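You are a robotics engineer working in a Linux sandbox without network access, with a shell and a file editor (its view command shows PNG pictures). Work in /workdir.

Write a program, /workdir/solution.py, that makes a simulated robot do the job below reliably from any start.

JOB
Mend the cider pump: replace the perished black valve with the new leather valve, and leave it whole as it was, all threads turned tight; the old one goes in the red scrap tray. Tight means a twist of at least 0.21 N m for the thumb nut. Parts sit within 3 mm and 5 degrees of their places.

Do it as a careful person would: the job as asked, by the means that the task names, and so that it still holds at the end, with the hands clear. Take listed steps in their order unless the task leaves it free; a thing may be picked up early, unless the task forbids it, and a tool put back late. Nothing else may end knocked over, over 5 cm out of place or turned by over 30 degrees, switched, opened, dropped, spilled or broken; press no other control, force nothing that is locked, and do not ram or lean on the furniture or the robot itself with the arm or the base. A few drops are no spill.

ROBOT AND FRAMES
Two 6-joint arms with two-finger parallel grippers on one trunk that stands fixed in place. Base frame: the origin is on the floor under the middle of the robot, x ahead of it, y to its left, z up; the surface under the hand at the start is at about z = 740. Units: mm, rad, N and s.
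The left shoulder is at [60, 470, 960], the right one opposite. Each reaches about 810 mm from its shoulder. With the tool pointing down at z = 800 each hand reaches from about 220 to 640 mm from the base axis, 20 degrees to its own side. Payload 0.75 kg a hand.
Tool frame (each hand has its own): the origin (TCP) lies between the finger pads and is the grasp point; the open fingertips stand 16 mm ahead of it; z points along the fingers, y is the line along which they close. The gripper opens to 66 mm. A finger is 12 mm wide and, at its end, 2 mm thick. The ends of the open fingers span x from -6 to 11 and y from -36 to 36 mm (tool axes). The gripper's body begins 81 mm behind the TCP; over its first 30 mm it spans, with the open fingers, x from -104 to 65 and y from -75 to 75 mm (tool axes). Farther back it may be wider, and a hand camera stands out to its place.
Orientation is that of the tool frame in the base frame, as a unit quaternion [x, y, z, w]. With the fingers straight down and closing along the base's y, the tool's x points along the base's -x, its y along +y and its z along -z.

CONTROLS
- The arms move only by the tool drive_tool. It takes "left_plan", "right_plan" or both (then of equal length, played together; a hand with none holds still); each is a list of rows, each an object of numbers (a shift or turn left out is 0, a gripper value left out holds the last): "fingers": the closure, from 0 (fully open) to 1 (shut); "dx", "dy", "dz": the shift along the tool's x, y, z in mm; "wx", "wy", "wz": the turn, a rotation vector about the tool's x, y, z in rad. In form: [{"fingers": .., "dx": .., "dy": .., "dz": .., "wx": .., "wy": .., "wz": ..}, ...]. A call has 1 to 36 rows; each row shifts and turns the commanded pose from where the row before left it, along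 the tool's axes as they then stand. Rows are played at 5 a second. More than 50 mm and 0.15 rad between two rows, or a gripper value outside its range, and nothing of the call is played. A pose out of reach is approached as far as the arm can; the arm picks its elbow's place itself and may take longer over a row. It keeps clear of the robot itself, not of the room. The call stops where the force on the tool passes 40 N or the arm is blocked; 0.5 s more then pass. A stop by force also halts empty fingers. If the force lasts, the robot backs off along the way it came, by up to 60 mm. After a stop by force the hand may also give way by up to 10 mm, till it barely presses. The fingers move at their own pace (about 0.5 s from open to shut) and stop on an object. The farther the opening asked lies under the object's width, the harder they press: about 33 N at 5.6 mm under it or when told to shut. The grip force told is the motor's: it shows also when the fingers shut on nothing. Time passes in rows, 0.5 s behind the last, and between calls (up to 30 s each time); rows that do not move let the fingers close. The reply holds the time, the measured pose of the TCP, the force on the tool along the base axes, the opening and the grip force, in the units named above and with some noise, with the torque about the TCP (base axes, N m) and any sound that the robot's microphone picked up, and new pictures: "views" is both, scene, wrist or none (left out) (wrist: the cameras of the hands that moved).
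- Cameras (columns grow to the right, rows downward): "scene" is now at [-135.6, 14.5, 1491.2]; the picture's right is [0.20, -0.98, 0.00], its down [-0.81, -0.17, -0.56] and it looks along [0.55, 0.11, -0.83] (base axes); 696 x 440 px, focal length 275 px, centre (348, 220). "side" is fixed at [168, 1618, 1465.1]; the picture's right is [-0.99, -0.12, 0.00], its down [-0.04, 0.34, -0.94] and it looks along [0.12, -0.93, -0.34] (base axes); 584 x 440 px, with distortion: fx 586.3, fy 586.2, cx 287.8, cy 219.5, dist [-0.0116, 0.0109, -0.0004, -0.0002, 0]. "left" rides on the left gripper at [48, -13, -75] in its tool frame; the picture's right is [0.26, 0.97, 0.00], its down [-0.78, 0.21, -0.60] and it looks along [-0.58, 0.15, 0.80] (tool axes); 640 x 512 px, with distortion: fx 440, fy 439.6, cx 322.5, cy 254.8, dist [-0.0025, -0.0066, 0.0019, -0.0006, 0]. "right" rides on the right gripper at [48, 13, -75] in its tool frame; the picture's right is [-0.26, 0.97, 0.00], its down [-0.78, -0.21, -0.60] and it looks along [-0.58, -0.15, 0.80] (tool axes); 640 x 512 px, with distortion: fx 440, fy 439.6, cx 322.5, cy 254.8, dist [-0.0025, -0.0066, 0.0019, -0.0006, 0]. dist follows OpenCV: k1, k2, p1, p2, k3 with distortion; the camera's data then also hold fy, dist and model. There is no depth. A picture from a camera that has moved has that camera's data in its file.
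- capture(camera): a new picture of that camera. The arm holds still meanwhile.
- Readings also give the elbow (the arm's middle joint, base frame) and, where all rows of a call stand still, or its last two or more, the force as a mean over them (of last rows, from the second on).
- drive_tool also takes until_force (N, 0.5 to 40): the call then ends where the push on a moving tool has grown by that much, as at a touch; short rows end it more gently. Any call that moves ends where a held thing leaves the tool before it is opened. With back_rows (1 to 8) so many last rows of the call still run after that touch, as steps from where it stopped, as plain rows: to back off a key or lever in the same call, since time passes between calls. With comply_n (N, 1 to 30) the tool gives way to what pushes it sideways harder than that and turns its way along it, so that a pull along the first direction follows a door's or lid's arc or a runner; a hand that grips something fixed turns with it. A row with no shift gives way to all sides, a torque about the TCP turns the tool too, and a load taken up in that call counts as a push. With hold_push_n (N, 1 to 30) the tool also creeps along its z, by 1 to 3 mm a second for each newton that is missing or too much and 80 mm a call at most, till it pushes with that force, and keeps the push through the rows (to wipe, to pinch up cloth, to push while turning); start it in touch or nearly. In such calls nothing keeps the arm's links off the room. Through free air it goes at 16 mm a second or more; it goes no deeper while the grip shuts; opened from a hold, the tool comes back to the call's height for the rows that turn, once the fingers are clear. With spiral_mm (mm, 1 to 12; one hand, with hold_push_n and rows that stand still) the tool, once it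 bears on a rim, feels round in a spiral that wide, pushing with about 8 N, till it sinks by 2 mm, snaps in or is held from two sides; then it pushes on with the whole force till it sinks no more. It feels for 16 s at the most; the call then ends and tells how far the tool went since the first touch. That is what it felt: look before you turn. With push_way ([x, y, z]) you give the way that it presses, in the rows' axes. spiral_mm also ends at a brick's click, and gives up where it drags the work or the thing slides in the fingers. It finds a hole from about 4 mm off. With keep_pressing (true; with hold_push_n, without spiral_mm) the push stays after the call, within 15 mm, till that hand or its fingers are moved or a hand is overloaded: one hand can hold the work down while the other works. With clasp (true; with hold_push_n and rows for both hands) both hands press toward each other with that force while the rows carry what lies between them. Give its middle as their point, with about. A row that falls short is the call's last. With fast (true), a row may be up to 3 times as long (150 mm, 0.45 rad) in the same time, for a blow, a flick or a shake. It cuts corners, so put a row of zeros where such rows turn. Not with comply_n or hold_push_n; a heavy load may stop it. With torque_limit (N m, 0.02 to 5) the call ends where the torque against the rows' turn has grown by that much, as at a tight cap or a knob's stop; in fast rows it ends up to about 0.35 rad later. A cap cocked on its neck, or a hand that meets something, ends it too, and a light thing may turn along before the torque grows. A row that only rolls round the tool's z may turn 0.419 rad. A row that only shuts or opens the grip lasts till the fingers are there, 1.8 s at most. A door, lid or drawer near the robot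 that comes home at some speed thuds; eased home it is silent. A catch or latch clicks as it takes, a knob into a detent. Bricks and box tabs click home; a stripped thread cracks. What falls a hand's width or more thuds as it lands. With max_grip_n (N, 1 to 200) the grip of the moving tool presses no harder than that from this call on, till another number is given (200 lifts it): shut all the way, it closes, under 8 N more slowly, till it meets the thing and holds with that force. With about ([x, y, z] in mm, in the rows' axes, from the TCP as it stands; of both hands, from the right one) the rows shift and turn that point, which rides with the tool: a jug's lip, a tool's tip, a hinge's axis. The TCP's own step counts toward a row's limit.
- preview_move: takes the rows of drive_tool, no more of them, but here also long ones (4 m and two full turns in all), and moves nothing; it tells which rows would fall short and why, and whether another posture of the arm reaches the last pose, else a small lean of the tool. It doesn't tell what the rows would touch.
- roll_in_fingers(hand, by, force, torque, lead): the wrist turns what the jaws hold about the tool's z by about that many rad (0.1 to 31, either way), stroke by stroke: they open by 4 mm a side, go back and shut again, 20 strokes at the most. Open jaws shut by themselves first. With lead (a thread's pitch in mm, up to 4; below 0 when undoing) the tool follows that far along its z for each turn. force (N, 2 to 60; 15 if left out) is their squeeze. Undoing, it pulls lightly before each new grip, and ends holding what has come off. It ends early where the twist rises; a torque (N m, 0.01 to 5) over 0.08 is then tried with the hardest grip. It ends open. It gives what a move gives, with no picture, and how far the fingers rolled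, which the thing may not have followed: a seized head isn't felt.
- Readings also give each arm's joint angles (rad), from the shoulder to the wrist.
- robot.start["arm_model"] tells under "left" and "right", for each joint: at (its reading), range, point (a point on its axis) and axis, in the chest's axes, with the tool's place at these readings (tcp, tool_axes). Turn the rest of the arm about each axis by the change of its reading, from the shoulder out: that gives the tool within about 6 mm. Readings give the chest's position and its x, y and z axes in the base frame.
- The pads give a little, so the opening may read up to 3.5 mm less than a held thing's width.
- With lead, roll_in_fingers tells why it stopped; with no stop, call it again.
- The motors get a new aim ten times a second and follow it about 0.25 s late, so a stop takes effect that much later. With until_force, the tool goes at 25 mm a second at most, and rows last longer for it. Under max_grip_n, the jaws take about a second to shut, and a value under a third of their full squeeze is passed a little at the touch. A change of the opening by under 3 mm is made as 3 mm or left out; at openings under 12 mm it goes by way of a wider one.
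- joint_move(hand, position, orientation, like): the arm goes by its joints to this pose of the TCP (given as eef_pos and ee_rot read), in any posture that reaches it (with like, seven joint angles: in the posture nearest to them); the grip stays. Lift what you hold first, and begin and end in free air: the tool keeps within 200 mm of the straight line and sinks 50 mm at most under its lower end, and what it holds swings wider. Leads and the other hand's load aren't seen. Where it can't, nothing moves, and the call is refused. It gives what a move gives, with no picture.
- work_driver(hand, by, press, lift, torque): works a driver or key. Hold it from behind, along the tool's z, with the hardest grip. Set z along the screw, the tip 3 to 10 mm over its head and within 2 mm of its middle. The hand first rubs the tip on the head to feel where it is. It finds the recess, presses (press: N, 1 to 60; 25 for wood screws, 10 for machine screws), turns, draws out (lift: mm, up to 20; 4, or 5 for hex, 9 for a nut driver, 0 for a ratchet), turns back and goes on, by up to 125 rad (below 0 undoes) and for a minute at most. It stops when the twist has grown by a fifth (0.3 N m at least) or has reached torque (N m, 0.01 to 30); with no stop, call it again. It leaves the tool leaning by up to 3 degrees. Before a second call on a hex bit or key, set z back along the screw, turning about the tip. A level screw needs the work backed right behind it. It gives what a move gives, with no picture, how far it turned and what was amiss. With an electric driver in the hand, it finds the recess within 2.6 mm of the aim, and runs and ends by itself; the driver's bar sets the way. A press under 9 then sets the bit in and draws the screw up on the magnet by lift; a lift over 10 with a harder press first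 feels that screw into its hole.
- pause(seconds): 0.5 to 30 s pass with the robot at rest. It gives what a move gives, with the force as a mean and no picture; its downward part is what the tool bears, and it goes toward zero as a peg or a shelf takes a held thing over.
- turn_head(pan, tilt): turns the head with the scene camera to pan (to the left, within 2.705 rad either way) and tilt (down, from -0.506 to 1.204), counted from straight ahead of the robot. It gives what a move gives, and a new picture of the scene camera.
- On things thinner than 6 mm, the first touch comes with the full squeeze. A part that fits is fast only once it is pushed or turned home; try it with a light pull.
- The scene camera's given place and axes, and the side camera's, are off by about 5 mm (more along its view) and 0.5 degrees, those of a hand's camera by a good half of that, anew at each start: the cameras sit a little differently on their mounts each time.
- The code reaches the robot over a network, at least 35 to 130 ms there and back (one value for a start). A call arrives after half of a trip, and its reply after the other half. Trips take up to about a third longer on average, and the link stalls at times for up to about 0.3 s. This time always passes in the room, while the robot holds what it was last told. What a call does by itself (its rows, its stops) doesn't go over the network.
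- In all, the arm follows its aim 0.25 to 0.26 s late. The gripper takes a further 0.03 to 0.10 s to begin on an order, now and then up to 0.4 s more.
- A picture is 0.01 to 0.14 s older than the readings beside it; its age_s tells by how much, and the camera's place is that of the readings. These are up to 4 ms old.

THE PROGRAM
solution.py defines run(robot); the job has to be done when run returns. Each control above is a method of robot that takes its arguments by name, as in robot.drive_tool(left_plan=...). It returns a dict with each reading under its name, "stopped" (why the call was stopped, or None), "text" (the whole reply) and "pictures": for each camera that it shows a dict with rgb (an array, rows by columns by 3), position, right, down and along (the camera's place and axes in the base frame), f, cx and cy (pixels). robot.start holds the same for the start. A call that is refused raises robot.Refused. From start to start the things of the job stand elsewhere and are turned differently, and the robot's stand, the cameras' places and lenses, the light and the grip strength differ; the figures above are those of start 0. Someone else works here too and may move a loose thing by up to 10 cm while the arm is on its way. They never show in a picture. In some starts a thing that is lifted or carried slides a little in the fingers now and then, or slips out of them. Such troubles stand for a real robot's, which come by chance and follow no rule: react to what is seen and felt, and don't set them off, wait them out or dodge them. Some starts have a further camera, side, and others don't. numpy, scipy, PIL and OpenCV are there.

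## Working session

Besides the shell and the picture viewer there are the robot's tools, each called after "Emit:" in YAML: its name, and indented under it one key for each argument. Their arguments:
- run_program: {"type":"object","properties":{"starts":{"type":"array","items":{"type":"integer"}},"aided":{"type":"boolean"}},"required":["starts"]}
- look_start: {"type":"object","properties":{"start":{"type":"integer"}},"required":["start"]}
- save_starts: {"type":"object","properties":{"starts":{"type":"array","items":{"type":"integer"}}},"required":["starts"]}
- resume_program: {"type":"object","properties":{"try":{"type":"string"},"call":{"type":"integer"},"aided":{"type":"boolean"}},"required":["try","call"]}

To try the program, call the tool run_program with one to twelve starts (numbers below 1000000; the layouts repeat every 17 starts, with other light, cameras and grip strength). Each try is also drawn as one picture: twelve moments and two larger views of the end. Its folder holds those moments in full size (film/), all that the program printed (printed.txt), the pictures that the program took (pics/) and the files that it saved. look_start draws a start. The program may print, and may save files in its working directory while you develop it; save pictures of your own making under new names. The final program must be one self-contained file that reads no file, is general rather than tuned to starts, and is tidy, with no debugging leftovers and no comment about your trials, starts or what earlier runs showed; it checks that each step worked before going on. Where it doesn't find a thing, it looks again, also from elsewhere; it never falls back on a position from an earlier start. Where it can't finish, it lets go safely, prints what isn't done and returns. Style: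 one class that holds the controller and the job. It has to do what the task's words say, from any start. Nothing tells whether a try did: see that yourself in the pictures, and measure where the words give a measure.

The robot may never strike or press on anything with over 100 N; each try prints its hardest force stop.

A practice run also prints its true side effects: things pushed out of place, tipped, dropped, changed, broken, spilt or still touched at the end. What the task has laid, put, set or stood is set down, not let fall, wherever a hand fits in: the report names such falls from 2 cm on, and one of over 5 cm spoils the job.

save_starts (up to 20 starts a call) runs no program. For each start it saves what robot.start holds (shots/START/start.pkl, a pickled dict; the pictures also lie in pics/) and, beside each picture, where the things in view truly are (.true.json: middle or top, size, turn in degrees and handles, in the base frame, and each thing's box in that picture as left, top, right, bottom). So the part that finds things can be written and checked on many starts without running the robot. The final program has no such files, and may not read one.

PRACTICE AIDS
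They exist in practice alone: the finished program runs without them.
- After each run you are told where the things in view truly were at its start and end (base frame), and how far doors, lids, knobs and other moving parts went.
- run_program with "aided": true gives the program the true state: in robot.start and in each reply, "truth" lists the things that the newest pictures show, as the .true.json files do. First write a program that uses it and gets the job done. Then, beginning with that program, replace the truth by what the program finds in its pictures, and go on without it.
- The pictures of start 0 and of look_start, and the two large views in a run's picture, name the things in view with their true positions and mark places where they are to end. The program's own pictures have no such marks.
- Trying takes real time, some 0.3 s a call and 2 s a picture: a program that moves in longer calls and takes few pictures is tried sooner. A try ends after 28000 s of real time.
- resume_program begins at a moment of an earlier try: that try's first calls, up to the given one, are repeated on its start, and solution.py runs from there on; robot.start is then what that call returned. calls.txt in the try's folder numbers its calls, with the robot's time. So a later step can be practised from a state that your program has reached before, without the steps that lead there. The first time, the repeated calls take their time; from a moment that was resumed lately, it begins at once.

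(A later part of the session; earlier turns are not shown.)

```bash
cd /workdir; python3 -c "
import json,pickle,glob
for i in range(17):
    d={}
    for f in glob.glob(f'shots/{i}/pics/*.true.json'):
        t=json.load(open(f))
        if isinstance(t,dict): t=t.get('things',t)
        for o in t:
            d[(o['name'],tuple(o.get('middle',o.get('top',[]))))]=o
    s=pickle.load(open(f'shots/{i}/start.pkl','rb'))
    print('---',i,list(s['pictures']),s['left_eef_pos'],s['right_eef_pos'], s['pictures']['scene']['position'])
    for k,o in sorted(d.items()):
        print('  ',{a:b for a,b in o.items() if 'box' not in a})
"
```

```text
--- 0 ['scene', 'right', 'left', 'side'] [269.1, 106.3, 1115.8] [279.4, -71.2, 1083.3] [-135.6   14.5 1491.2]
   {'name': 'cider pump foot', 'centre': [391.0, 52.0, 822.0], 'size': [220.0, 150.0, 163.0], 'yaw': -109.0, 'tilt': 0, 'foot_top_z': [740.0, 903.0]}
   {'name': 'copper barrel', 'centre': [391.0, 52.0, 836.0], 'size': [56.0, 56.0, 100.0], 'yaw': -109.0, 'tilt': 0, 'foot_top_z': [786.0, 886.0]}
   {'name': 'new leather valve', 'centre': [450.0, 390.0, 753.0], 'size': [54.0, 54.0, 18.0], 'yaw': -90.0, 'tilt': 0, 'foot_top_z': [744.0, 762.0]}
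   {'name': 'plunger grip', 'centre': [391.0, 52.0, 946.0], 'size': [36.0, 36.0, 39.0], 'yaw': -109.0, 'tilt': 0, 'foot_top_z': [926.0, 965.0]}
   {'name': 'pump head', 'centre': [374.0, 58.0, 899.0], 'size': [140.0, 94.0, 27.0], 'yaw': -109.0, 'tilt': 0, 'foot_top_z': [885.0, 912.0]}
   {'name': 'pump plunger', 'centre': [391.0, 52.0, 875.0], 'size': [47.0, 47.0, 125.0], 'yaw': -109.0, 'tilt': 0, 'foot_top_z': [813.0, 938.0]}
   {'name': 'red scrap tray', 'centre': [457.0, -178.0, 752.0], 'size': [130.0, 130.0, 25.0], 'yaw': -85.0, 'tilt': 0, 'foot_top_z': [740.0, 765.0]}
   {'name': 'red scrap tray', 'top': [457.0, -178.0, 744.0], 'size': [120.0, 120.0], 'yaw': -85.0}
   {'name': 'thumb nut', 'centre': [372.0, -3.0, 905.0], 'size': [28.0, 28.0, 18.0], 'yaw': -109.0, 'tilt': 0, 'foot_top_z': [896.0, 914.0]}
--- 1 ['scene', 'right', 'left', 'side'] [262.7, 120.9, 1084.1] [268.3, -105.8, 1083.5] [ 104.5 -652.6 1395.5]
   {'name': 'cider pump foot', 'centre': [463.0, 55.0, 822.0], 'size': [220.0, 150.0, 163.0], 'yaw': -62.0, 'tilt': 0, 'foot_top_z': [740.0, 903.0]}
   {'name': 'copper barrel', 'centre': [463.0, 55.0, 836.0], 'size': [56.0, 56.0, 100.0], 'yaw': -62.0, 'tilt': 0, 'foot_top_z': [786.0, 886.0]}
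   {'name': 'new leather valve', 'centre': [503.0, 322.0, 753.0], 'size': [54.0, 54.0, 18.0], 'yaw': -91.0, 'tilt': 0, 'foot_top_z': [744.0, 762.0]}
   {'name': 'plunger grip', 'centre': [463.0, 55.0, 946.0], 'size': [36.0, 36.0, 39.0], 'yaw': -62.0, 'tilt': 0, 'foot_top_z': [926.0, 965.0]}
   {'name': 'pump head', 'centre': [447.0, 46.0, 899.0], 'size': [140.0, 94.0, 27.0], 'yaw': -62.0, 'tilt': 0, 'foot_top_z': [885.0, 912.0]}
   {'name': 'pump plunger', 'centre': [463.0, 55.0, 875.0], 'size': [47.0, 47.0, 125.0], 'yaw': -62.0, 'tilt': 0, 'foot_top_z': [813.0, 938.0]}
   {'name': 'red scrap tray', 'centre': [518.0, -224.0, 752.0], 'size': [130.0, 130.0, 25.0], 'yaw': -88.0, 'tilt': 0, 'foot_top_z': [740.0, 765.0]}
   {'name': 'red scrap tray', 'top': [518.0, -224.0, 744.0], 'size': [120.0, 120.0], 'yaw': -88.0}
   {'name': 'thumb nut', 'centre': [490.0, 4.0, 905.0], 'size': [28.0, 28.0, 18.0], 'yaw': -62.0, 'tilt': 0, 'foot_top_z': [896.0, 914.0]}
--- 2 ['scene', 'right', 'left', 'side'] [267.2, 112.1, 1083.5] [274.1, -88.8, 1083.6] [ 839.3 -215.5 1651.3]
   {'name': 'cider pump foot', 'centre': [397.0, 36.0, 822.0], 'size': [220.0, 150.0, 163.0], 'yaw': -105.0, 'tilt': 0, 'foot_top_z': [740.0, 903.0]}
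   {'name': 'copper barrel', 'centre': [397.0, 36.0, 836.0], 'size': [56.0, 56.0, 100.0], 'yaw': -105.0, 'tilt': 0, 'foot_top_z': [786.0, 886.0]}
   {'name': 'new leather valve', 'centre': [455.0, 404.0, 753.0], 'size': [54.0, 54.0, 18.0], 'yaw': -91.0, 'tilt': 0, 'foot_top_z': [744.0, 762.0]}
   {'name': 'plunger grip', 'centre': [397.0, 36.0, 946.0], 'size': [36.0, 36.0, 39.0], 'yaw': -105.0, 'tilt': 0, 'foot_top_z': [926.0, 965.0]}
   {'name': 'pump head', 'centre': [379.0, 41.0, 899.0], 'size': [140.0, 94.0, 27.0], 'yaw': -105.0, 'tilt': 0, 'foot_top_z': [885.0, 912.0]}
   {'name': 'pump plunger', 'centre': [397.0, 36.0, 875.0], 'size': [47.0, 47.0, 125.0], 'yaw': -105.0, 'tilt': 0, 'foot_top_z': [813.0, 938.0]}
   {'name': 'red scrap tray', 'centre': [482.0, -178.0, 752.0], 'size': [130.0, 130.0, 25.0], 'yaw': -89.0, 'tilt': 0, 'foot_top_z': [740.0, 765.0]}
   {'name': 'red scrap tray', 'top': [482.0, -178.0, 744.0], 'size': [120.0, 120.0], 'yaw': -89.0}
   {'name': 'thumb nut', 'centre': [382.0, -20.0, 905.0], 'size': [28.0, 28.0, 18.0], 'yaw': -105.0, 'tilt': 0, 'foot_top_z': [896.0, 914.0]}
--- 3 ['scene', 'right', 'left', 'side'] [282.6, 59.8, 1083.1] [387.1, -343.8, 1084.5] [ 148.9 -869.4 1177.9]
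   {'name': 'cider pump foot', 'centre': [403.0, -72.0, 822.0], 'size': [220.0, 150.0, 163.0], 'yaw': -61.0, 'tilt': 0, 'foot_top_z': [740.0, 903.0]}
   {'name': 'copper barrel', 'centre': [403.0, -72.0, 836.0], 'size': [56.0, 56.0, 100.0], 'yaw': -61.0, 'tilt': 0, 'foot_top_z': [786.0, 886.0]}
   {'name': 'new leather valve', 'centre': [453.0, 282.0, 753.0], 'size': [54.0, 54.0, 18.0], 'yaw': -88.0, 'tilt': 0, 'foot_top_z': [744.0, 762.0]}
   {'name': 'plunger grip', 'centre': [403.0, -73.0, 946.0], 'size': [36.0, 36.0, 39.0], 'yaw': -61.0, 'tilt': 0, 'foot_top_z': [926.0, 965.0]}
   {'name': 'pump head', 'centre': [387.0, -81.0, 899.0], 'size': [140.0, 94.0, 27.0], 'yaw': -60.0, 'tilt': 0, 'foot_top_z': [885.0, 912.0]}
   {'name': 'pump plunger', 'centre': [403.0, -73.0, 875.0], 'size': [47.0, 47.0, 125.0], 'yaw': -61.0, 'tilt': 0, 'foot_top_z': [813.0, 938.0]}
   {'name': 'red scrap tray', 'centre': [457.0, -309.0, 752.0], 'size': [130.0, 130.0, 25.0], 'yaw': -90.0, 'tilt': 0, 'foot_top_z': [740.0, 765.0]}
   {'name': 'red scrap tray', 'top': [457.0, -309.0, 744.0], 'size': [120.0, 120.0], 'yaw': -90.0}
   {'name': 'thumb nut', 'centre': [432.0, -123.0, 905.0], 'size': [28.0, 28.0, 18.0], 'yaw': -61.0, 'tilt': 0, 'foot_top_z': [896.0, 914.0]}
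   {'name': 'white spares dish', 'centre': [453.0, 282.0, 746.0], 'size': [120.0, 120.0, 12.0], 'yaw': -88.0, 'tilt': 0, 'foot_top_z': [740.0, 752.0]}
--- 4 ['scene', 'right', 'left', 'side'] [294.1, 195.9, 1110.8] [279.4, -71.0, 1082.8] [ -107.4 -1548.7  1201.8]
   {'name': 'cider pump foot', 'centre': [394.0, 75.0, 822.0], 'size': [220.0, 150.0, 163.0], 'yaw': -79.0, 'tilt': 0, 'foot_top_z': [740.0, 903.0]}
   {'name': 'copper barrel', 'centre': [394.0, 75.0, 836.0], 'size': [56.0, 56.0, 100.0], 'yaw': -79.0, 'tilt': 0, 'foot_top_z': [786.0, 886.0]}
   {'name': 'new leather valve', 'centre': [500.0, 340.0, 753.0], 'size': [54.0, 54.0, 18.0], 'yaw': -90.0, 'tilt': 0, 'foot_top_z': [744.0, 762.0]}
   {'name': 'plunger grip', 'centre': [394.0, 75.0, 946.0], 'size': [36.0, 36.0, 39.0], 'yaw': -79.0, 'tilt': 0, 'foot_top_z': [926.0, 965.0]}
   {'name': 'pump head', 'centre': [376.0, 71.0, 899.0], 'size': [140.0, 94.0, 27.0], 'yaw': -79.0, 'tilt': 0, 'foot_top_z': [885.0, 912.0]}
   {'name': 'pump plunger', 'centre': [394.0, 75.0, 875.0], 'size': [47.0, 47.0, 125.0], 'yaw': -79.0, 'tilt': 0, 'foot_top_z': [813.0, 938.0]}
   {'name': 'red scrap tray', 'top': [558.0, -254.0, 744.0], 'size': [120.0, 120.0], 'yaw': -86.0}
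   {'name': 'thumb nut', 'centre': [405.0, 18.0, 905.0], 'size': [28.0, 28.0, 18.0], 'yaw': -79.0, 'tilt': 0, 'foot_top_z': [896.0, 914.0]}
   {'name': 'white spares dish', 'centre': [500.0, 340.0, 746.0], 'size': [120.0, 120.0, 12.0], 'yaw': -90.0, 'tilt': 0, 'foot_top_z': [740.0, 752.0]}
--- 5 ['scene', 'right', 'left', 'side'] [293.9, 198.0, 1145.5] [271.8, -96.9, 1083.5] [-367.9 -502.1 1113.9]
   {'name': 'cider pump foot', 'centre': [375.0, 69.0, 822.0], 'size': [220.0, 150.0, 163.0], 'yaw': -59.0, 'tilt': 0, 'foot_top_z': [740.0, 903.0]}
   {'name': 'copper barrel', 'centre': [375.0, 69.0, 836.0], 'size': [56.0, 56.0, 100.0], 'yaw': -59.0, 'tilt': 0, 'foot_top_z': [786.0, 886.0]}
   {'name': 'new leather valve', 'centre': [405.0, 363.0, 753.0], 'size': [54.0, 54.0, 18.0], 'yaw': -94.0, 'tilt': 0, 'foot_top_z': [744.0, 762.0]}
   {'name': 'plunger grip', 'centre': [375.0, 69.0, 946.0], 'size': [36.0, 36.0, 39.0], 'yaw': -59.0, 'tilt': 0, 'foot_top_z': [926.0, 965.0]}
   {'name': 'pump head', 'centre': [359.0, 60.0, 899.0], 'size': [140.0, 94.0, 27.0], 'yaw': -59.0, 'tilt': 0, 'foot_top_z': [885.0, 912.0]}
   {'name': 'pump plunger', 'centre': [375.0, 69.0, 875.0], 'size': [47.0, 47.0, 125.0], 'yaw': -59.0, 'tilt': 0, 'foot_top_z': [813.0, 938.0]}
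   {'name': 'red scrap tray', 'centre': [439.0, -249.0, 752.0], 'size': [130.0, 130.0, 25.0], 'yaw': -77.0, 'tilt': 0, 'foot_top_z': [740.0, 765.0]}
   {'name': 'red scrap tray', 'top': [439.0, -249.0, 744.0], 'size': [120.0, 120.0], 'yaw': -77.0}
   {'name': 'thumb nut', 'centre': [405.0, 19.0, 905.0], 'size': [28.0, 28.0, 18.0], 'yaw': -59.0, 'tilt': 0, 'foot_top_z': [896.0, 914.0]}
--- 6 ['scene', 'right', 'left', 'side'] [263.6, 119.1, 1105.5] [273.0, -93.4, 1083.0] [ 104.8  869.3 1106.8]
   {'name': 'cider pump foot', 'centre': [405.0, 74.0, 822.0], 'size': [220.0, 150.0, 163.0], 'yaw': -64.0, 'tilt': 0, 'foot_top_z': [740.0, 903.0]}
   {'name': 'copper barrel', 'centre': [405.0, 74.0, 836.0], 'size': [56.0, 56.0, 100.0], 'yaw': -64.0, 'tilt': 0, 'foot_top_z': [786.0, 886.0]}
   {'name': 'new leather valve', 'centre': [454.0, 334.0, 753.0], 'size': [54.0, 54.0, 18.0], 'yaw': -85.0, 'tilt': 0, 'foot_top_z': [744.0, 762.0]}
   {'name': 'plunger grip', 'centre': [405.0, 73.0, 946.0], 'size': [36.0, 36.0, 39.0], 'yaw': -64.0, 'tilt': 0, 'foot_top_z': [926.0, 965.0]}
   {'name': 'pump head', 'centre': [389.0, 66.0, 899.0], 'size': [140.0, 94.0, 27.0], 'yaw': -64.0, 'tilt': 0, 'foot_top_z': [885.0, 912.0]}
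   {'name': 'pump plunger', 'centre': [405.0, 74.0, 875.0], 'size': [47.0, 47.0, 125.0], 'yaw': -64.0, 'tilt': 0, 'foot_top_z': [813.0, 938.0]}
   {'name': 'red scrap tray', 'top': [502.0, -308.0, 744.0], 'size': [120.0, 120.0], 'yaw': -109.0}
   {'name': 'thumb nut', 'centre': [430.0, 21.0, 905.0], 'size': [28.0, 28.0, 18.0], 'yaw': -64.0, 'tilt': 0, 'foot_top_z': [896.0, 914.0]}
--- 7 ['scene', 'right', 'left', 'side'] [310.0, 169.1, 1084.1] [272.1, -95.0, 1083.2] [ 304.  1016.8 1102.8]
   {'name': 'cider pump foot', 'centre': [376.0, 72.0, 822.0], 'size': [220.0, 150.0, 163.0], 'yaw': -129.0, 'tilt': 0, 'foot_top_z': [740.0, 903.0]}
   {'name': 'copper barrel', 'centre': [376.0, 72.0, 836.0], 'size': [56.0, 56.0, 100.0], 'yaw': -129.0, 'tilt': 0, 'foot_top_z': [786.0, 886.0]}
   {'name': 'new leather valve', 'centre': [500.0, 440.0, 753.0], 'size': [54.0, 54.0, 18.0], 'yaw': -90.0, 'tilt': 0, 'foot_top_z': [744.0, 762.0]}
   {'name': 'plunger grip', 'centre': [376.0, 72.0, 946.0], 'size': [36.0, 36.0, 39.0], 'yaw': -129.0, 'tilt': 0, 'foot_top_z': [926.0, 965.0]}
   {'name': 'pump head', 'centre': [362.0, 83.0, 899.0], 'size': [140.0, 94.0, 27.0], 'yaw': -129.0, 'tilt': 0, 'foot_top_z': [885.0, 912.0]}
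   {'name': 'pump plunger', 'centre': [376.0, 72.0, 875.0], 'size': [47.0, 47.0, 125.0], 'yaw': -129.0, 'tilt': 0, 'foot_top_z': [813.0, 938.0]}
   {'name': 'red scrap tray', 'centre': [558.0, -157.0, 752.0], 'size': [130.0, 130.0, 25.0], 'yaw': -91.0, 'tilt': 0, 'foot_top_z': [740.0, 765.0]}
   {'name': 'red scrap tray', 'top': [558.0, -157.0, 744.0], 'size': [120.0, 120.0], 'yaw': -91.0}
   {'name': 'thumb nut', 'centre': [340.0, 27.0, 905.0], 'size': [28.0, 28.0, 18.0], 'yaw': -129.0, 'tilt': 0, 'foot_top_z': [896.0, 914.0]}
--- 8 ['scene', 'right', 'left', 'side'] [266.6, 111.7, 1083.3] [270.8, -99.7, 1083.5] [ -110.9 -1126.1  1234.9]
   {'name': 'cider pump foot', 'centre': [413.0, 61.0, 822.0], 'size': [220.0, 150.0, 163.0], 'yaw': -77.0, 'tilt': 0, 'foot_top_z': [740.0, 903.0]}
   {'name': 'copper barrel', 'centre': [413.0, 61.0, 836.0], 'size': [56.0, 56.0, 100.0], 'yaw': -77.0, 'tilt': 0, 'foot_top_z': [786.0, 886.0]}
   {'name': 'new leather valve', 'centre': [500.0, 333.0, 753.0], 'size': [54.0, 54.0, 18.0], 'yaw': -93.0, 'tilt': 0, 'foot_top_z': [744.0, 762.0]}
   {'name': 'plunger grip', 'centre': [413.0, 61.0, 946.0], 'size': [36.0, 36.0, 39.0], 'yaw': -77.0, 'tilt': 0, 'foot_top_z': [926.0, 965.0]}
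   {'name': 'pump head', 'centre': [395.0, 57.0, 899.0], 'size': [140.0, 94.0, 27.0], 'yaw': -77.0, 'tilt': 0, 'foot_top_z': [885.0, 912.0]}
   {'name': 'pump plunger', 'centre': [413.0, 61.0, 875.0], 'size': [47.0, 47.0, 125.0], 'yaw': -77.0, 'tilt': 0, 'foot_top_z': [813.0, 938.0]}
   {'name': 'red scrap tray', 'top': [588.0, -258.0, 744.0], 'size': [120.0, 120.0], 'yaw': -75.0}
   {'name': 'thumb nut', 'centre': [426.0, 4.0, 905.0], 'size': [28.0, 28.0, 18.0], 'yaw': -77.0, 'tilt': 0, 'foot_top_z': [896.0, 914.0]}
--- 9 ['scene', 'right', 'left', 'side'] [405.4, 319.1, 1084.3] [285.4, -42.0, 1082.6] [  19.   983.7 1165.5]
   {'name': 'cider pump foot', 'centre': [377.0, 117.0, 822.0], 'size': [220.0, 150.0, 163.0], 'yaw': -83.0, 'tilt': 0, 'foot_top_z': [740.0, 903.0]}
   {'name': 'copper barrel', 'centre': [377.0, 117.0, 836.0], 'size': [56.0, 56.0, 100.0], 'yaw': -83.0, 'tilt': 0, 'foot_top_z': [786.0, 886.0]}
   {'name': 'new leather valve', 'centre': [450.0, 490.0, 753.0], 'size': [54.0, 54.0, 18.0], 'yaw': -90.0, 'tilt': 0, 'foot_top_z': [744.0, 762.0]}
   {'name': 'plunger grip', 'centre': [377.0, 117.0, 946.0], 'size': [36.0, 36.0, 39.0], 'yaw': -83.0, 'tilt': 0, 'foot_top_z': [926.0, 965.0]}
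   {'name': 'pump head', 'centre': [359.0, 115.0, 899.0], 'size': [140.0, 94.0, 27.0], 'yaw': -83.0, 'tilt': 0, 'foot_top_z': [885.0, 912.0]}
   {'name': 'pump leaflet', 'centre': [694.0, 260.0, 873.0], 'size': [420.0, 193.0, 265.0], 'yaw': -79.0, 'tilt': 0, 'foot_top_z': [740.0, 1005.0]}
   {'name': 'pump plunger', 'centre': [377.0, 117.0, 875.0], 'size': [47.0, 47.0, 125.0], 'yaw': -83.0, 'tilt': 0, 'foot_top_z': [813.0, 938.0]}
   {'name': 'red scrap tray', 'centre': [514.0, -104.0, 752.0], 'size': [130.0, 130.0, 25.0], 'yaw': -76.0, 'tilt': 0, 'foot_top_z': [740.0, 765.0]}
   {'name': 'red scrap tray', 'top': [514.0, -104.0, 744.0], 'size': [120.0, 120.0], 'yaw': -76.0}
   {'name': 'thumb nut', 'centre': [384.0, 59.0, 905.0], 'size': [28.0, 28.0, 18.0], 'yaw': -83.0, 'tilt': 0, 'foot_top_z': [896.0, 914.0]}
   {'name': 'white spares dish', 'centre': [450.0, 490.0, 746.0], 'size': [120.0, 120.0, 12.0], 'yaw': -90.0, 'tilt': 0, 'foot_top_z': [740.0, 752.0]}
--- 10 ['scene', 'right', 'left', 'side'] [274.1, 93.5, 1119.7] [336.8, -246.5, 1084.6] [  44.6 1218.8 1139.4]
   {'name': 'cider pump foot', 'centre': [357.0, -36.0, 822.0], 'size': [220.0, 150.0, 163.0], 'yaw': -87.0, 'tilt': 0, 'foot_top_z': [740.0, 903.0]}
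   {'name': 'copper barrel', 'centre': [357.0, -36.0, 836.0], 'size': [56.0, 56.0, 100.0], 'yaw': -87.0, 'tilt': 0, 'foot_top_z': [786.0, 886.0]}
   {'name': 'new leather valve', 'centre': [450.0, 340.0, 753.0], 'size': [54.0, 54.0, 18.0], 'yaw': -90.0, 'tilt': 0, 'foot_top_z': [744.0, 762.0]}
   {'name': 'plunger grip', 'centre': [357.0, -35.0, 946.0], 'size': [36.0, 36.0, 39.0], 'yaw': -87.0, 'tilt': 0, 'foot_top_z': [926.0, 965.0]}
   {'name': 'pump head', 'centre': [339.0, -37.0, 899.0], 'size': [140.0, 94.0, 27.0], 'yaw': -87.0, 'tilt': 0, 'foot_top_z': [885.0, 912.0]}
   {'name': 'pump plunger', 'centre': [357.0, -36.0, 875.0], 'size': [47.0, 47.0, 125.0], 'yaw': -87.0, 'tilt': 0, 'foot_top_z': [813.0, 938.0]}
   {'name': 'red scrap tray', 'centre': [471.0, -245.0, 752.0], 'size': [130.0, 130.0, 25.0], 'yaw': -84.0, 'tilt': 0, 'foot_top_z': [740.0, 765.0]}
   {'name': 'red scrap tray', 'top': [471.0, -245.0, 744.0], 'size': [120.0, 120.0], 'yaw': -84.0}
   {'name': 'thumb nut', 'centre': [360.0, -93.0, 905.0], 'size': [28.0, 28.0, 18.0], 'yaw': -87.0, 'tilt': 0, 'foot_top_z': [896.0, 914.0]}
--- 11 ['scene', 'right', 'left', 'side'] [343.2, 238.6, 1084.3] [281.7, -64.5, 1112.8] [ 153.  1204.4 1236.3]
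   {'name': 'cider pump foot', 'centre': [388.0, 95.0, 822.0], 'size': [220.0, 150.0, 163.0], 'yaw': -73.0, 'tilt': 0, 'foot_top_z': [740.0, 903.0]}
   {'name': 'copper barrel', 'centre': [388.0, 95.0, 836.0], 'size': [56.0, 56.0, 100.0], 'yaw': -73.0, 'tilt': 0, 'foot_top_z': [786.0, 886.0]}
   {'name': 'new leather valve', 'centre': [451.0, 299.0, 753.0], 'size': [54.0, 54.0, 18.0], 'yaw': -91.0, 'tilt': 0, 'foot_top_z': [744.0, 762.0]}
   {'name': 'plunger grip', 'centre': [388.0, 95.0, 946.0], 'size': [36.0, 36.0, 39.0], 'yaw': -73.0, 'tilt': 0, 'foot_top_z': [926.0, 965.0]}
   {'name': 'pump head', 'centre': [370.0, 90.0, 899.0], 'size': [140.0, 94.0, 27.0], 'yaw': -73.0, 'tilt': 0, 'foot_top_z': [885.0, 912.0]}
   {'name': 'pump plunger', 'centre': [388.0, 95.0, 875.0], 'size': [47.0, 47.0, 125.0], 'yaw': -73.0, 'tilt': 0, 'foot_top_z': [813.0, 938.0]}
   {'name': 'red scrap tray', 'top': [538.0, -303.0, 744.0], 'size': [120.0, 120.0], 'yaw': -123.0}
   {'name': 'thumb nut', 'centre': [404.0, 40.0, 905.0], 'size': [28.0, 28.0, 18.0], 'yaw': -73.0, 'tilt': 0, 'foot_top_z': [896.0, 914.0]}
   {'name': 'white spares dish', 'centre': [451.0, 299.0, 746.0], 'size': [120.0, 120.0, 12.0], 'yaw': -91.0, 'tilt': 0, 'foot_top_z': [740.0, 752.0]}
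--- 12 ['scene', 'right', 'left', 'side'] [265.8, 113.5, 1083.5] [315.9, -158.1, 1084.1] [ 738.9  368.4 1632.8]
   {'name': 'cider pump foot', 'centre': [378.0, 32.0, 822.0], 'size': [220.0, 150.0, 163.0], 'yaw': -63.0, 'tilt': 0, 'foot_top_z': [740.0, 903.0]}
   {'name': 'copper barrel', 'centre': [378.0, 32.0, 836.0], 'size': [56.0, 56.0, 100.0], 'yaw': -63.0, 'tilt': 0, 'foot_top_z': [786.0, 886.0]}
   {'name': 'new leather valve', 'centre': [404.0, 249.0, 753.0], 'size': [54.0, 54.0, 18.0], 'yaw': -88.0, 'tilt': 0, 'foot_top_z': [744.0, 762.0]}
   {'name': 'plunger grip', 'centre': [378.0, 32.0, 946.0], 'size': [36.0, 36.0, 39.0], 'yaw': -63.0, 'tilt': 0, 'foot_top_z': [926.0, 965.0]}
   {'name': 'pump head', 'centre': [362.0, 24.0, 899.0], 'size': [140.0, 94.0, 27.0], 'yaw': -63.0, 'tilt': 0, 'foot_top_z': [885.0, 912.0]}
   {'name': 'pump leaflet', 'centre': [635.0, 45.0, 873.0], 'size': [420.0, 193.0, 265.0], 'yaw': -85.0, 'tilt': 0, 'foot_top_z': [740.0, 1005.0]}
   {'name': 'pump plunger', 'centre': [378.0, 32.0, 875.0], 'size': [47.0, 47.0, 125.0], 'yaw': -63.0, 'tilt': 0, 'foot_top_z': [813.0, 938.0]}
   {'name': 'red scrap tray', 'centre': [462.0, -322.0, 752.0], 'size': [130.0, 130.0, 25.0], 'yaw': -92.0, 'tilt': 0, 'foot_top_z': [740.0, 765.0]}
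   {'name': 'red scrap tray', 'top': [462.0, -322.0, 744.0], 'size': [120.0, 120.0], 'yaw': -92.0}
   {'name': 'thumb nut', 'centre': [405.0, -20.0, 905.0], 'size': [28.0, 28.0, 18.0], 'yaw': -63.0, 'tilt': 0, 'foot_top_z': [896.0, 914.0]}
   {'name': 'white spares dish', 'centre': [404.0, 249.0, 746.0], 'size': [120.0, 120.0, 12.0], 'yaw': -88.0, 'tilt': 0, 'foot_top_z': [740.0, 752.0]}
--- 13 ['scene', 'right', 'left', 'side'] [279.0, 75.7, 1114.7] [349.3, -229.4, 1084.1] [ -33.8  698.5 1155.8]
   {'name': 'cider pump foot', 'centre': [419.0, -34.0, 822.0], 'size': [220.0, 150.0, 163.0], 'yaw': -44.0, 'tilt': 0, 'foot_top_z': [740.0, 903.0]}
   {'name': 'copper barrel', 'centre': [419.0, -34.0, 836.0], 'size': [56.0, 56.0, 100.0], 'yaw': -44.0, 'tilt': 0, 'foot_top_z': [786.0, 886.0]}
   {'name': 'new leather valve', 'centre': [453.0, 219.0, 753.0], 'size': [54.0, 54.0, 18.0], 'yaw': -93.0, 'tilt': 0, 'foot_top_z': [744.0, 762.0]}
   {'name': 'plunger grip', 'centre': [419.0, -34.0, 946.0], 'size': [36.0, 36.0, 39.0], 'yaw': -44.0, 'tilt': 0, 'foot_top_z': [926.0, 965.0]}
   {'name': 'pump head', 'centre': [406.0, -47.0, 899.0], 'size': [140.0, 94.0, 27.0], 'yaw': -44.0, 'tilt': 0, 'foot_top_z': [885.0, 912.0]}
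   {'name': 'pump plunger', 'centre': [419.0, -34.0, 875.0], 'size': [47.0, 47.0, 125.0], 'yaw': -44.0, 'tilt': 0, 'foot_top_z': [813.0, 938.0]}
   {'name': 'red scrap tray', 'centre': [502.0, -371.0, 752.0], 'size': [130.0, 130.0, 25.0], 'yaw': -98.0, 'tilt': 0, 'foot_top_z': [740.0, 765.0]}
   {'name': 'red scrap tray', 'top': [502.0, -371.0, 744.0], 'size': [120.0, 120.0], 'yaw': -98.0}
   {'name': 'thumb nut', 'centre': [461.0, -74.0, 905.0], 'size': [28.0, 28.0, 18.0], 'yaw': -44.0, 'tilt': 0, 'foot_top_z': [896.0, 914.0]}
   {'name': 'white spares dish', 'centre': [453.0, 219.0, 746.0], 'size': [120.0, 120.0, 12.0], 'yaw': -93.0, 'tilt': 0, 'foot_top_z': [740.0, 752.0]}
--- 14 ['scene', 'right', 'left', 'side'] [260.0, 125.4, 1083.5] [275.1, -86.5, 1083.2] [-647.6 -481.8 1302.8]
   {'name': 'cider pump foot', 'centre': [407.0, 73.0, 822.0], 'size': [220.0, 150.0, 163.0], 'yaw': -70.0, 'tilt': 0, 'foot_top_z': [740.0, 903.0]}
   {'name': 'copper barrel', 'centre': [407.0, 73.0, 836.0], 'size': [56.0, 56.0, 100.0], 'yaw': -70.0, 'tilt': 0, 'foot_top_z': [786.0, 886.0]}
   {'name': 'new leather valve', 'centre': [500.0, 340.0, 753.0], 'size': [54.0, 54.0, 18.0], 'yaw': -90.0, 'tilt': 0, 'foot_top_z': [744.0, 762.0]}
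   {'name': 'plunger grip', 'centre': [407.0, 73.0, 946.0], 'size': [36.0, 36.0, 39.0], 'yaw': -70.0, 'tilt': 0, 'foot_top_z': [926.0, 965.0]}
   {'name': 'pump head', 'centre': [390.0, 67.0, 899.0], 'size': [140.0, 94.0, 27.0], 'yaw': -70.0, 'tilt': 0, 'foot_top_z': [885.0, 912.0]}
   {'name': 'pump plunger', 'centre': [407.0, 73.0, 875.0], 'size': [47.0, 47.0, 125.0], 'yaw': -70.0, 'tilt': 0, 'foot_top_z': [813.0, 938.0]}
   {'name': 'red scrap tray', 'top': [547.0, -224.0, 744.0], 'size': [120.0, 120.0], 'yaw': -66.0}
   {'name': 'thumb nut', 'centre': [428.0, 19.0, 905.0], 'size': [28.0, 28.0, 18.0], 'yaw': -70.0, 'tilt': 0, 'foot_top_z': [896.0, 914.0]}
--- 15 ['scene', 'right', 'left', 'side'] [308.1, 174.6, 1112.2] [284.1, -49.5, 1082.9] [  -2.1 1262.  1249.4]
   {'name': 'cider pump foot', 'centre': [422.0, 108.0, 822.0], 'size': [220.0, 150.0, 163.0], 'yaw': -119.0, 'tilt': 0, 'foot_top_z': [740.0, 903.0]}
   {'name': 'copper barrel', 'centre': [422.0, 108.0, 836.0], 'size': [56.0, 56.0, 100.0], 'yaw': -119.0, 'tilt': 0, 'foot_top_z': [786.0, 886.0]}
   {'name': 'new leather valve', 'centre': [500.0, 440.0, 753.0], 'size': [54.0, 54.0, 18.0], 'yaw': -90.0, 'tilt': 0, 'foot_top_z': [744.0, 762.0]}
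   {'name': 'plunger grip', 'centre': [422.0, 108.0, 946.0], 'size': [36.0, 36.0, 39.0], 'yaw': -119.0, 'tilt': 0, 'foot_top_z': [926.0, 965.0]}
   {'name': 'pump head', 'centre': [406.0, 117.0, 899.0], 'size': [140.0, 94.0, 27.0], 'yaw': -119.0, 'tilt': 0, 'foot_top_z': [885.0, 912.0]}
   {'name': 'pump plunger', 'centre': [422.0, 108.0, 875.0], 'size': [47.0, 47.0, 125.0], 'yaw': -119.0, 'tilt': 0, 'foot_top_z': [813.0, 938.0]}
   {'name': 'red scrap tray', 'top': [591.0, -131.0, 744.0], 'size': [120.0, 120.0], 'yaw': -94.0}
   {'name': 'thumb nut', 'centre': [394.0, 58.0, 905.0], 'size': [28.0, 28.0, 18.0], 'yaw': -119.0, 'tilt': 0, 'foot_top_z': [896.0, 914.0]}
--- 16 ['scene', 'right', 'left', 'side'] [310.9, 168.6, 1125.1] [284.3, -53.4, 1083.4] [-731.9 1262.3 1443.9]
   {'name': 'cider pump foot', 'centre': [309.0, 69.0, 822.0], 'size': [220.0, 150.0, 163.0], 'yaw': -130.0, 'tilt': 0, 'foot_top_z': [740.0, 903.0]}
   {'name': 'copper barrel', 'centre': [309.0, 69.0, 836.0], 'size': [56.0, 56.0, 100.0], 'yaw': -130.0, 'tilt': 0, 'foot_top_z': [786.0, 886.0]}
   {'name': 'new leather valve', 'centre': [450.0, 390.0, 753.0], 'size': [54.0, 54.0, 18.0], 'yaw': -90.0, 'tilt': 0, 'foot_top_z': [744.0, 762.0]}
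   {'name': 'plunger grip', 'centre': [309.0, 69.0, 946.0], 'size': [36.0, 36.0, 39.0], 'yaw': -130.0, 'tilt': 0, 'foot_top_z': [926.0, 965.0]}
   {'name': 'pump head', 'centre': [295.0, 81.0, 899.0], 'size': [140.0, 94.0, 27.0], 'yaw': -130.0, 'tilt': 0, 'foot_top_z': [885.0, 912.0]}
   {'name': 'pump plunger', 'centre': [309.0, 69.0, 875.0], 'size': [47.0, 47.0, 125.0], 'yaw': -130.0, 'tilt': 0, 'foot_top_z': [813.0, 938.0]}
   {'name': 'red scrap tray', 'centre': [512.0, -206.0, 752.0], 'size': [130.0, 130.0, 25.0], 'yaw': -94.0, 'tilt': 0, 'foot_top_z': [740.0, 765.0]}
   {'name': 'red scrap tray', 'top': [512.0, -206.0, 744.0], 'size': [120.0, 120.0], 'yaw': -94.0}
   {'name': 'thumb nut', 'centre': [272.0, 25.0, 905.0], 'size': [28.0, 28.0, 18.0], 'yaw': -130.0, 'tilt': 0, 'foot_top_z': [896.0, 914.0]}
```

```bash
cd /workdir; mkdir -p v; cat > mont.py <<'E'
import sys,cv2,numpy as np
def mont(files,out,cols,scale=1.0,labels=None):
    ims=[cv2.imread(f) if isinstance(f,str) else f for f in files]
    ims=[cv2.resize(i,None,fx=scale,fy=scale,interpolation=cv2.INTER_AREA if scale<1 else cv2.INTER_CUBIC) for i in ims]
    h=max(i.shape[0] for i in ims);w=max(i.shape[1] for i in ims)
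    rows=(len(ims)+cols-1)//cols
    M=np.zeros((rows*h,cols*w,3),np.uint8)
    for k,i in enumerate(ims):
        r,c=divmod(k,cols)
        M[r*h:r*h+i.shape[0],c*w:c*w+i.shape[1]]=i
        t=labels[k] if labels else ('/'.join(files[k].split('/')[-3:]) if isinstance(files[k],str) else str(k))
        cv2.putText(M,t,(c*w+3,r*h+14),0,0.45,(0,255,255),1)
    cv2.imwrite(out,M)
if __name__=='__main__':
    mont(sys.argv[4:],sys.argv[1],int(sys.argv[2]),float(sys.argv[3]))
E
python3 mont.py v/m1.png 3 0.9 shots/{1,2,3,4,5,6,7,8,9}/pics/000_scene.png; python3 mont.py v/m2.png 3 0.9 shots/{1,2,3,4,5,6,7,8,9}/pics/000_left.png
```

```text
(no output)
```

View /workdir/v/m1.png

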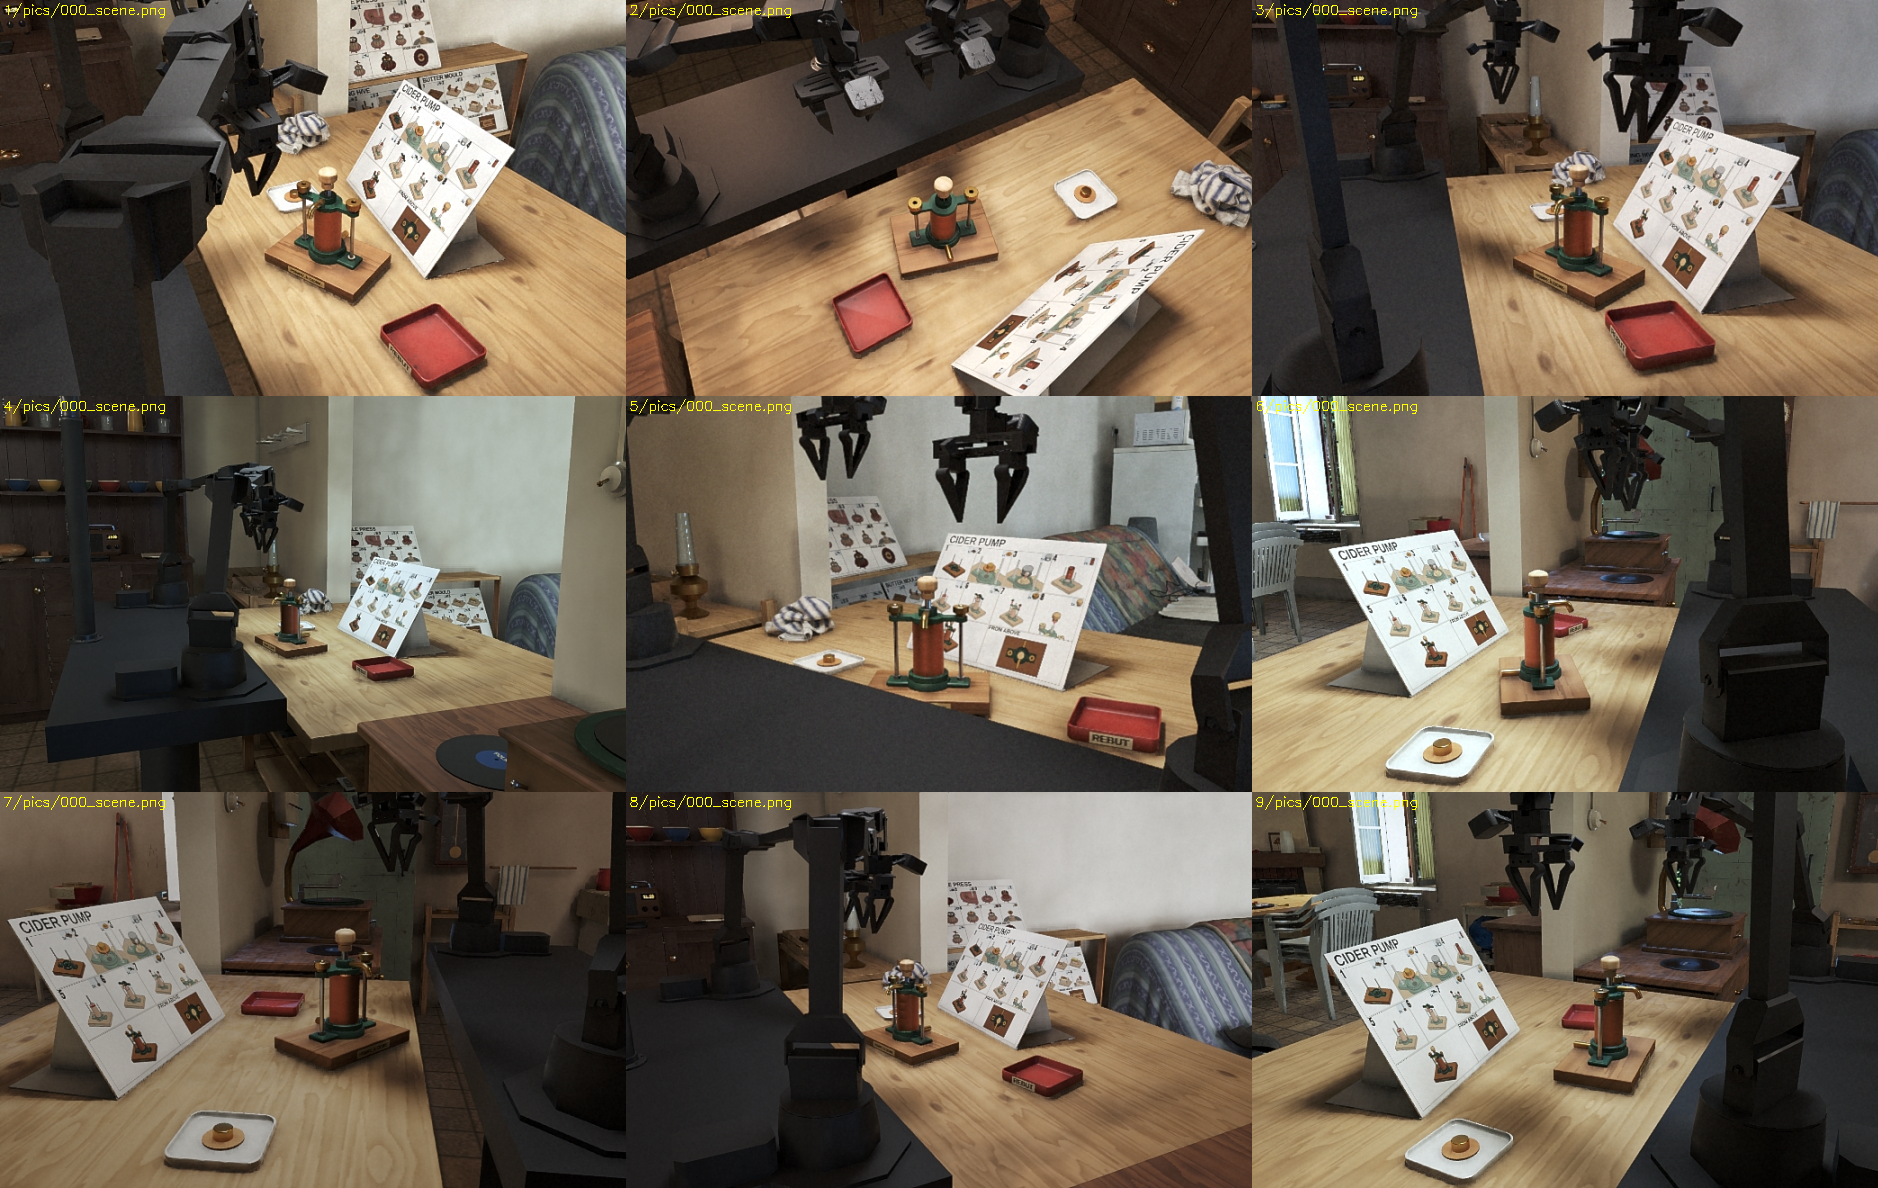

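View /workdir/v/m2.png

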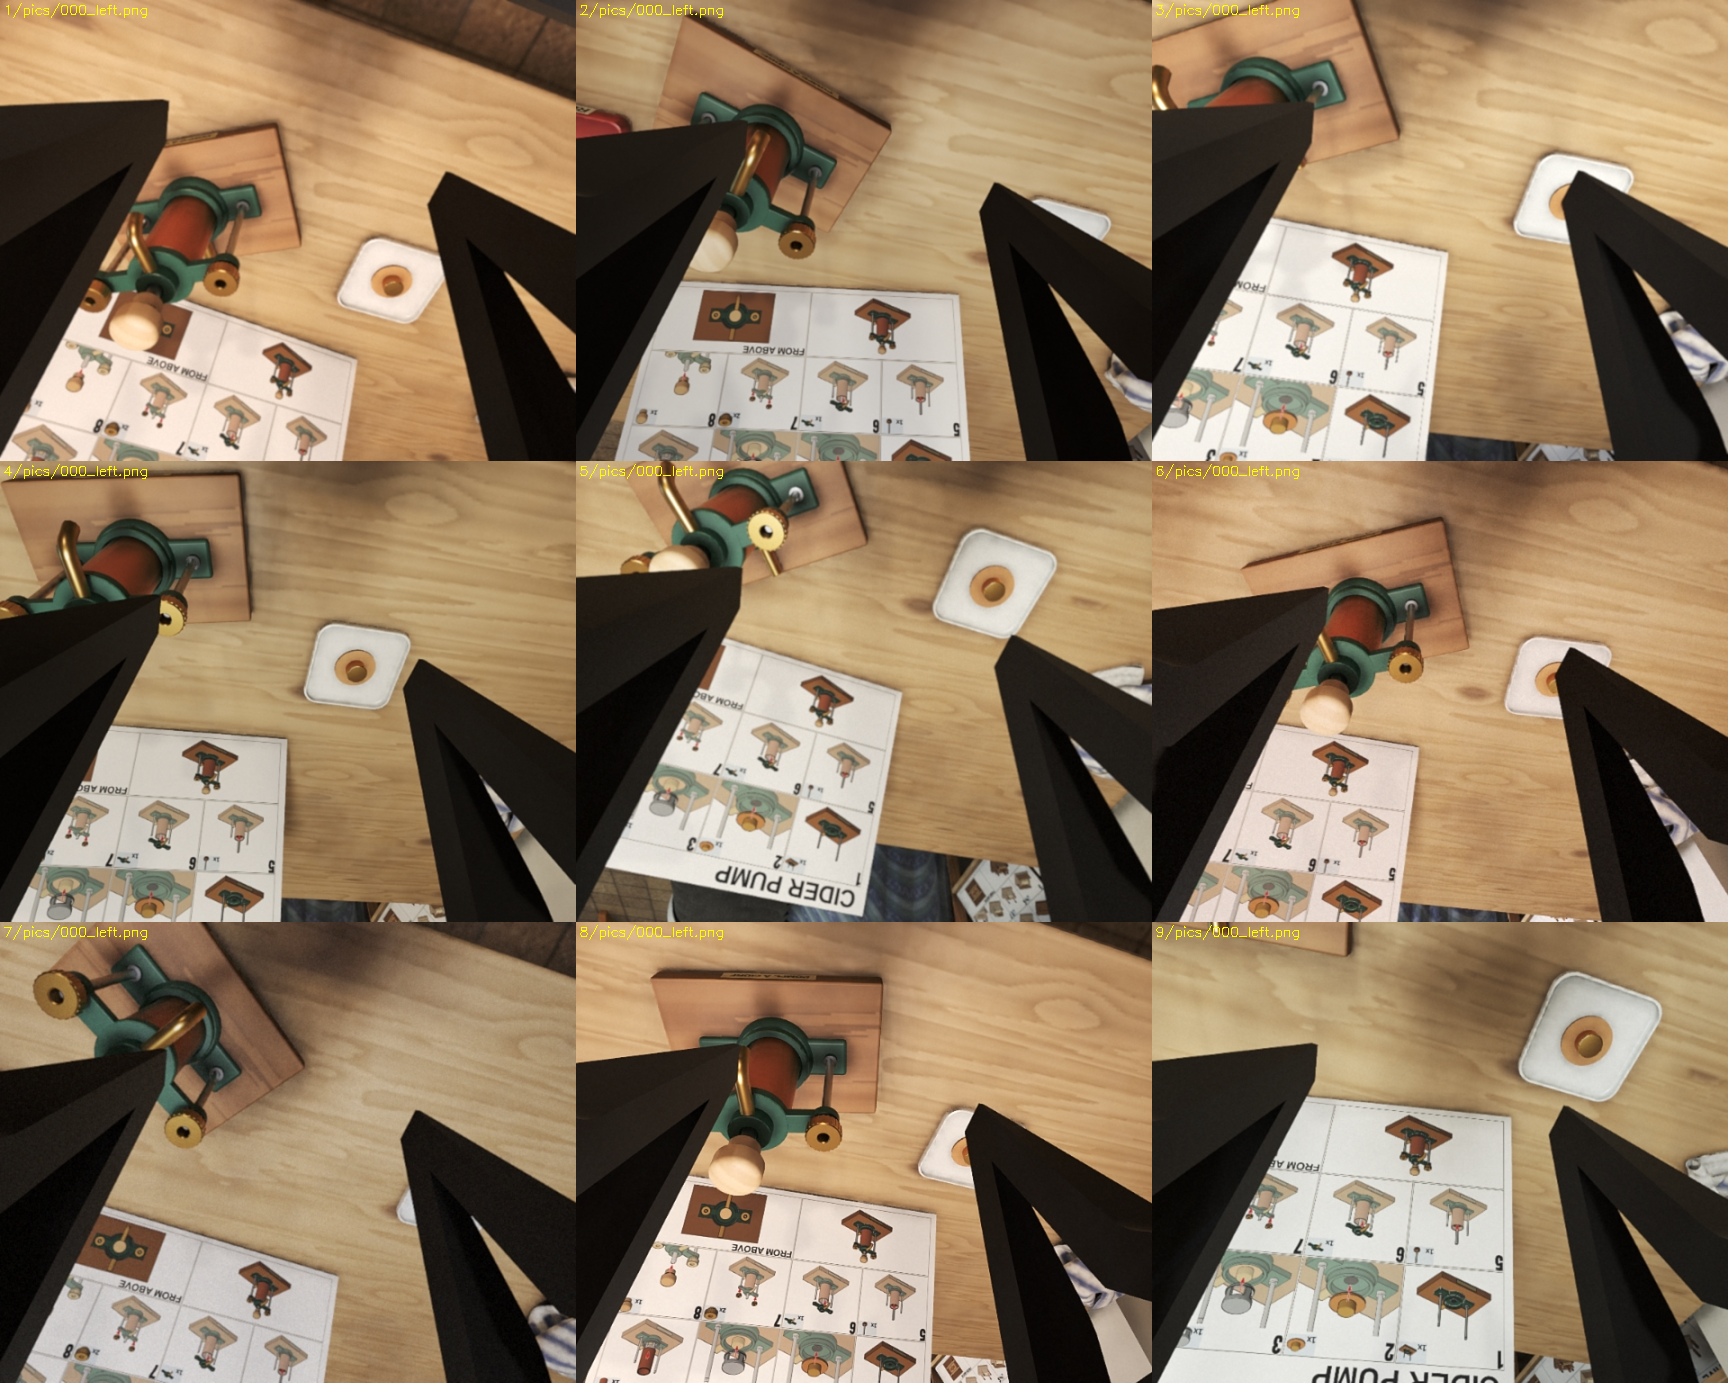

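```bash
cd /workdir; cat > solution.py <<'E'
import numpy as np, pickle
from scipy.spatial.transform import Rotation as Rot
DOWN=np.diag([-1.,1,-1])
def Rz(a): return Rot.from_rotvec([0,0,a]).as_matrix()
def Ry(a): return Rot.from_rotvec([0,a,0]).as_matrix()
def run(robot):
    st=[robot.start]
    def pose(h): return np.array(st[0][h+'_eef_pos']),Rot.from_quat(st[0][h+'_ee_rot']).as_matrix()
    def go(h,p,R,fing=None,views='none',step=40):
        p0,R0=pose(h); p=np.array(p,float)
        rv=Rot.from_matrix(R0.T@R).as_rotvec()
        n=int(max(1,np.ceil(np.linalg.norm(p-p0)/step),np.ceil(np.linalg.norm(rv)/0.14)))
        rows=[]
        for i in range(n):
            Ri=R0@Rot.from_rotvec(rv*i/n).as_matrix()
            d=Ri.T@(p-p0)/n
            r=dict(dx=d[0],dy=d[1],dz=d[2],wx=rv[0]/n,wy=rv[1]/n,wz=rv[2]/n)
            if fing is not None: r['fingers']=fing
            rows.append({k:float(v) for k,v in r.items()})
        st[0]=robot.drive_tool(**{h+'_plan':rows},views=views)
        p1,R1=pose(h)
        print(h,'goal',p,'err',(p1-p).round(1),np.degrees(Rot.from_matrix(R1@R.T).as_rotvec()).round(2),st[0]['stopped'],st[0][h+'_contact_force'],st[0]['time'])
    go('right',[330,-330,1080],DOWN)
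    print(st[0]['text'])
    for k in range(3):
        st[0]=robot.drive_tool(right_plan=[{'dx':0.0}]); print(pose('right')[0])
    for k in range(6):
        st[0]=robot.drive_tool(right_plan=[{'dx':1.0}]); print(pose('right')[0])
    for k in range(6):
        st[0]=robot.drive_tool(right_plan=[{'dy':1.0}]); print(pose('right')[0])
    for k in range(6):
        st[0]=robot.drive_tool(right_plan=[{'dz':1.0}]); print(pose('right')[0])
    for k in range(6):
        st[0]=robot.drive_tool(right_plan=[{'dz':-1.0}]); print(pose('right')[0])
    R=Ry(-0.45)@DOWN
    go('left',[450,60,1050],R,views='wrist')
    go('left',[540,150,1010],R,views='wrist')
    go('left',[540,50,1010],R,views='wrist')
    go('left',[540,-30,1010],R,views='wrist')
    go('left',[450,60,1050],R)
    go('left',[391,52,1050],DOWN,views='wrist')
    go('left',[330,52,1010],DOWN,views='wrist')
    go('left',[300,200,1000],DOWN,views='wrist')
    go('left',[300,200,880],Rz(-1.0)@DOWN,views='wrist')
    go('left',[300,200,1000],DOWN)
    go('left',[420,390,850],DOWN,views='wrist')
    go('left',[450,390,800],DOWN,views='wrist')
E
```

```text
(no output)
```

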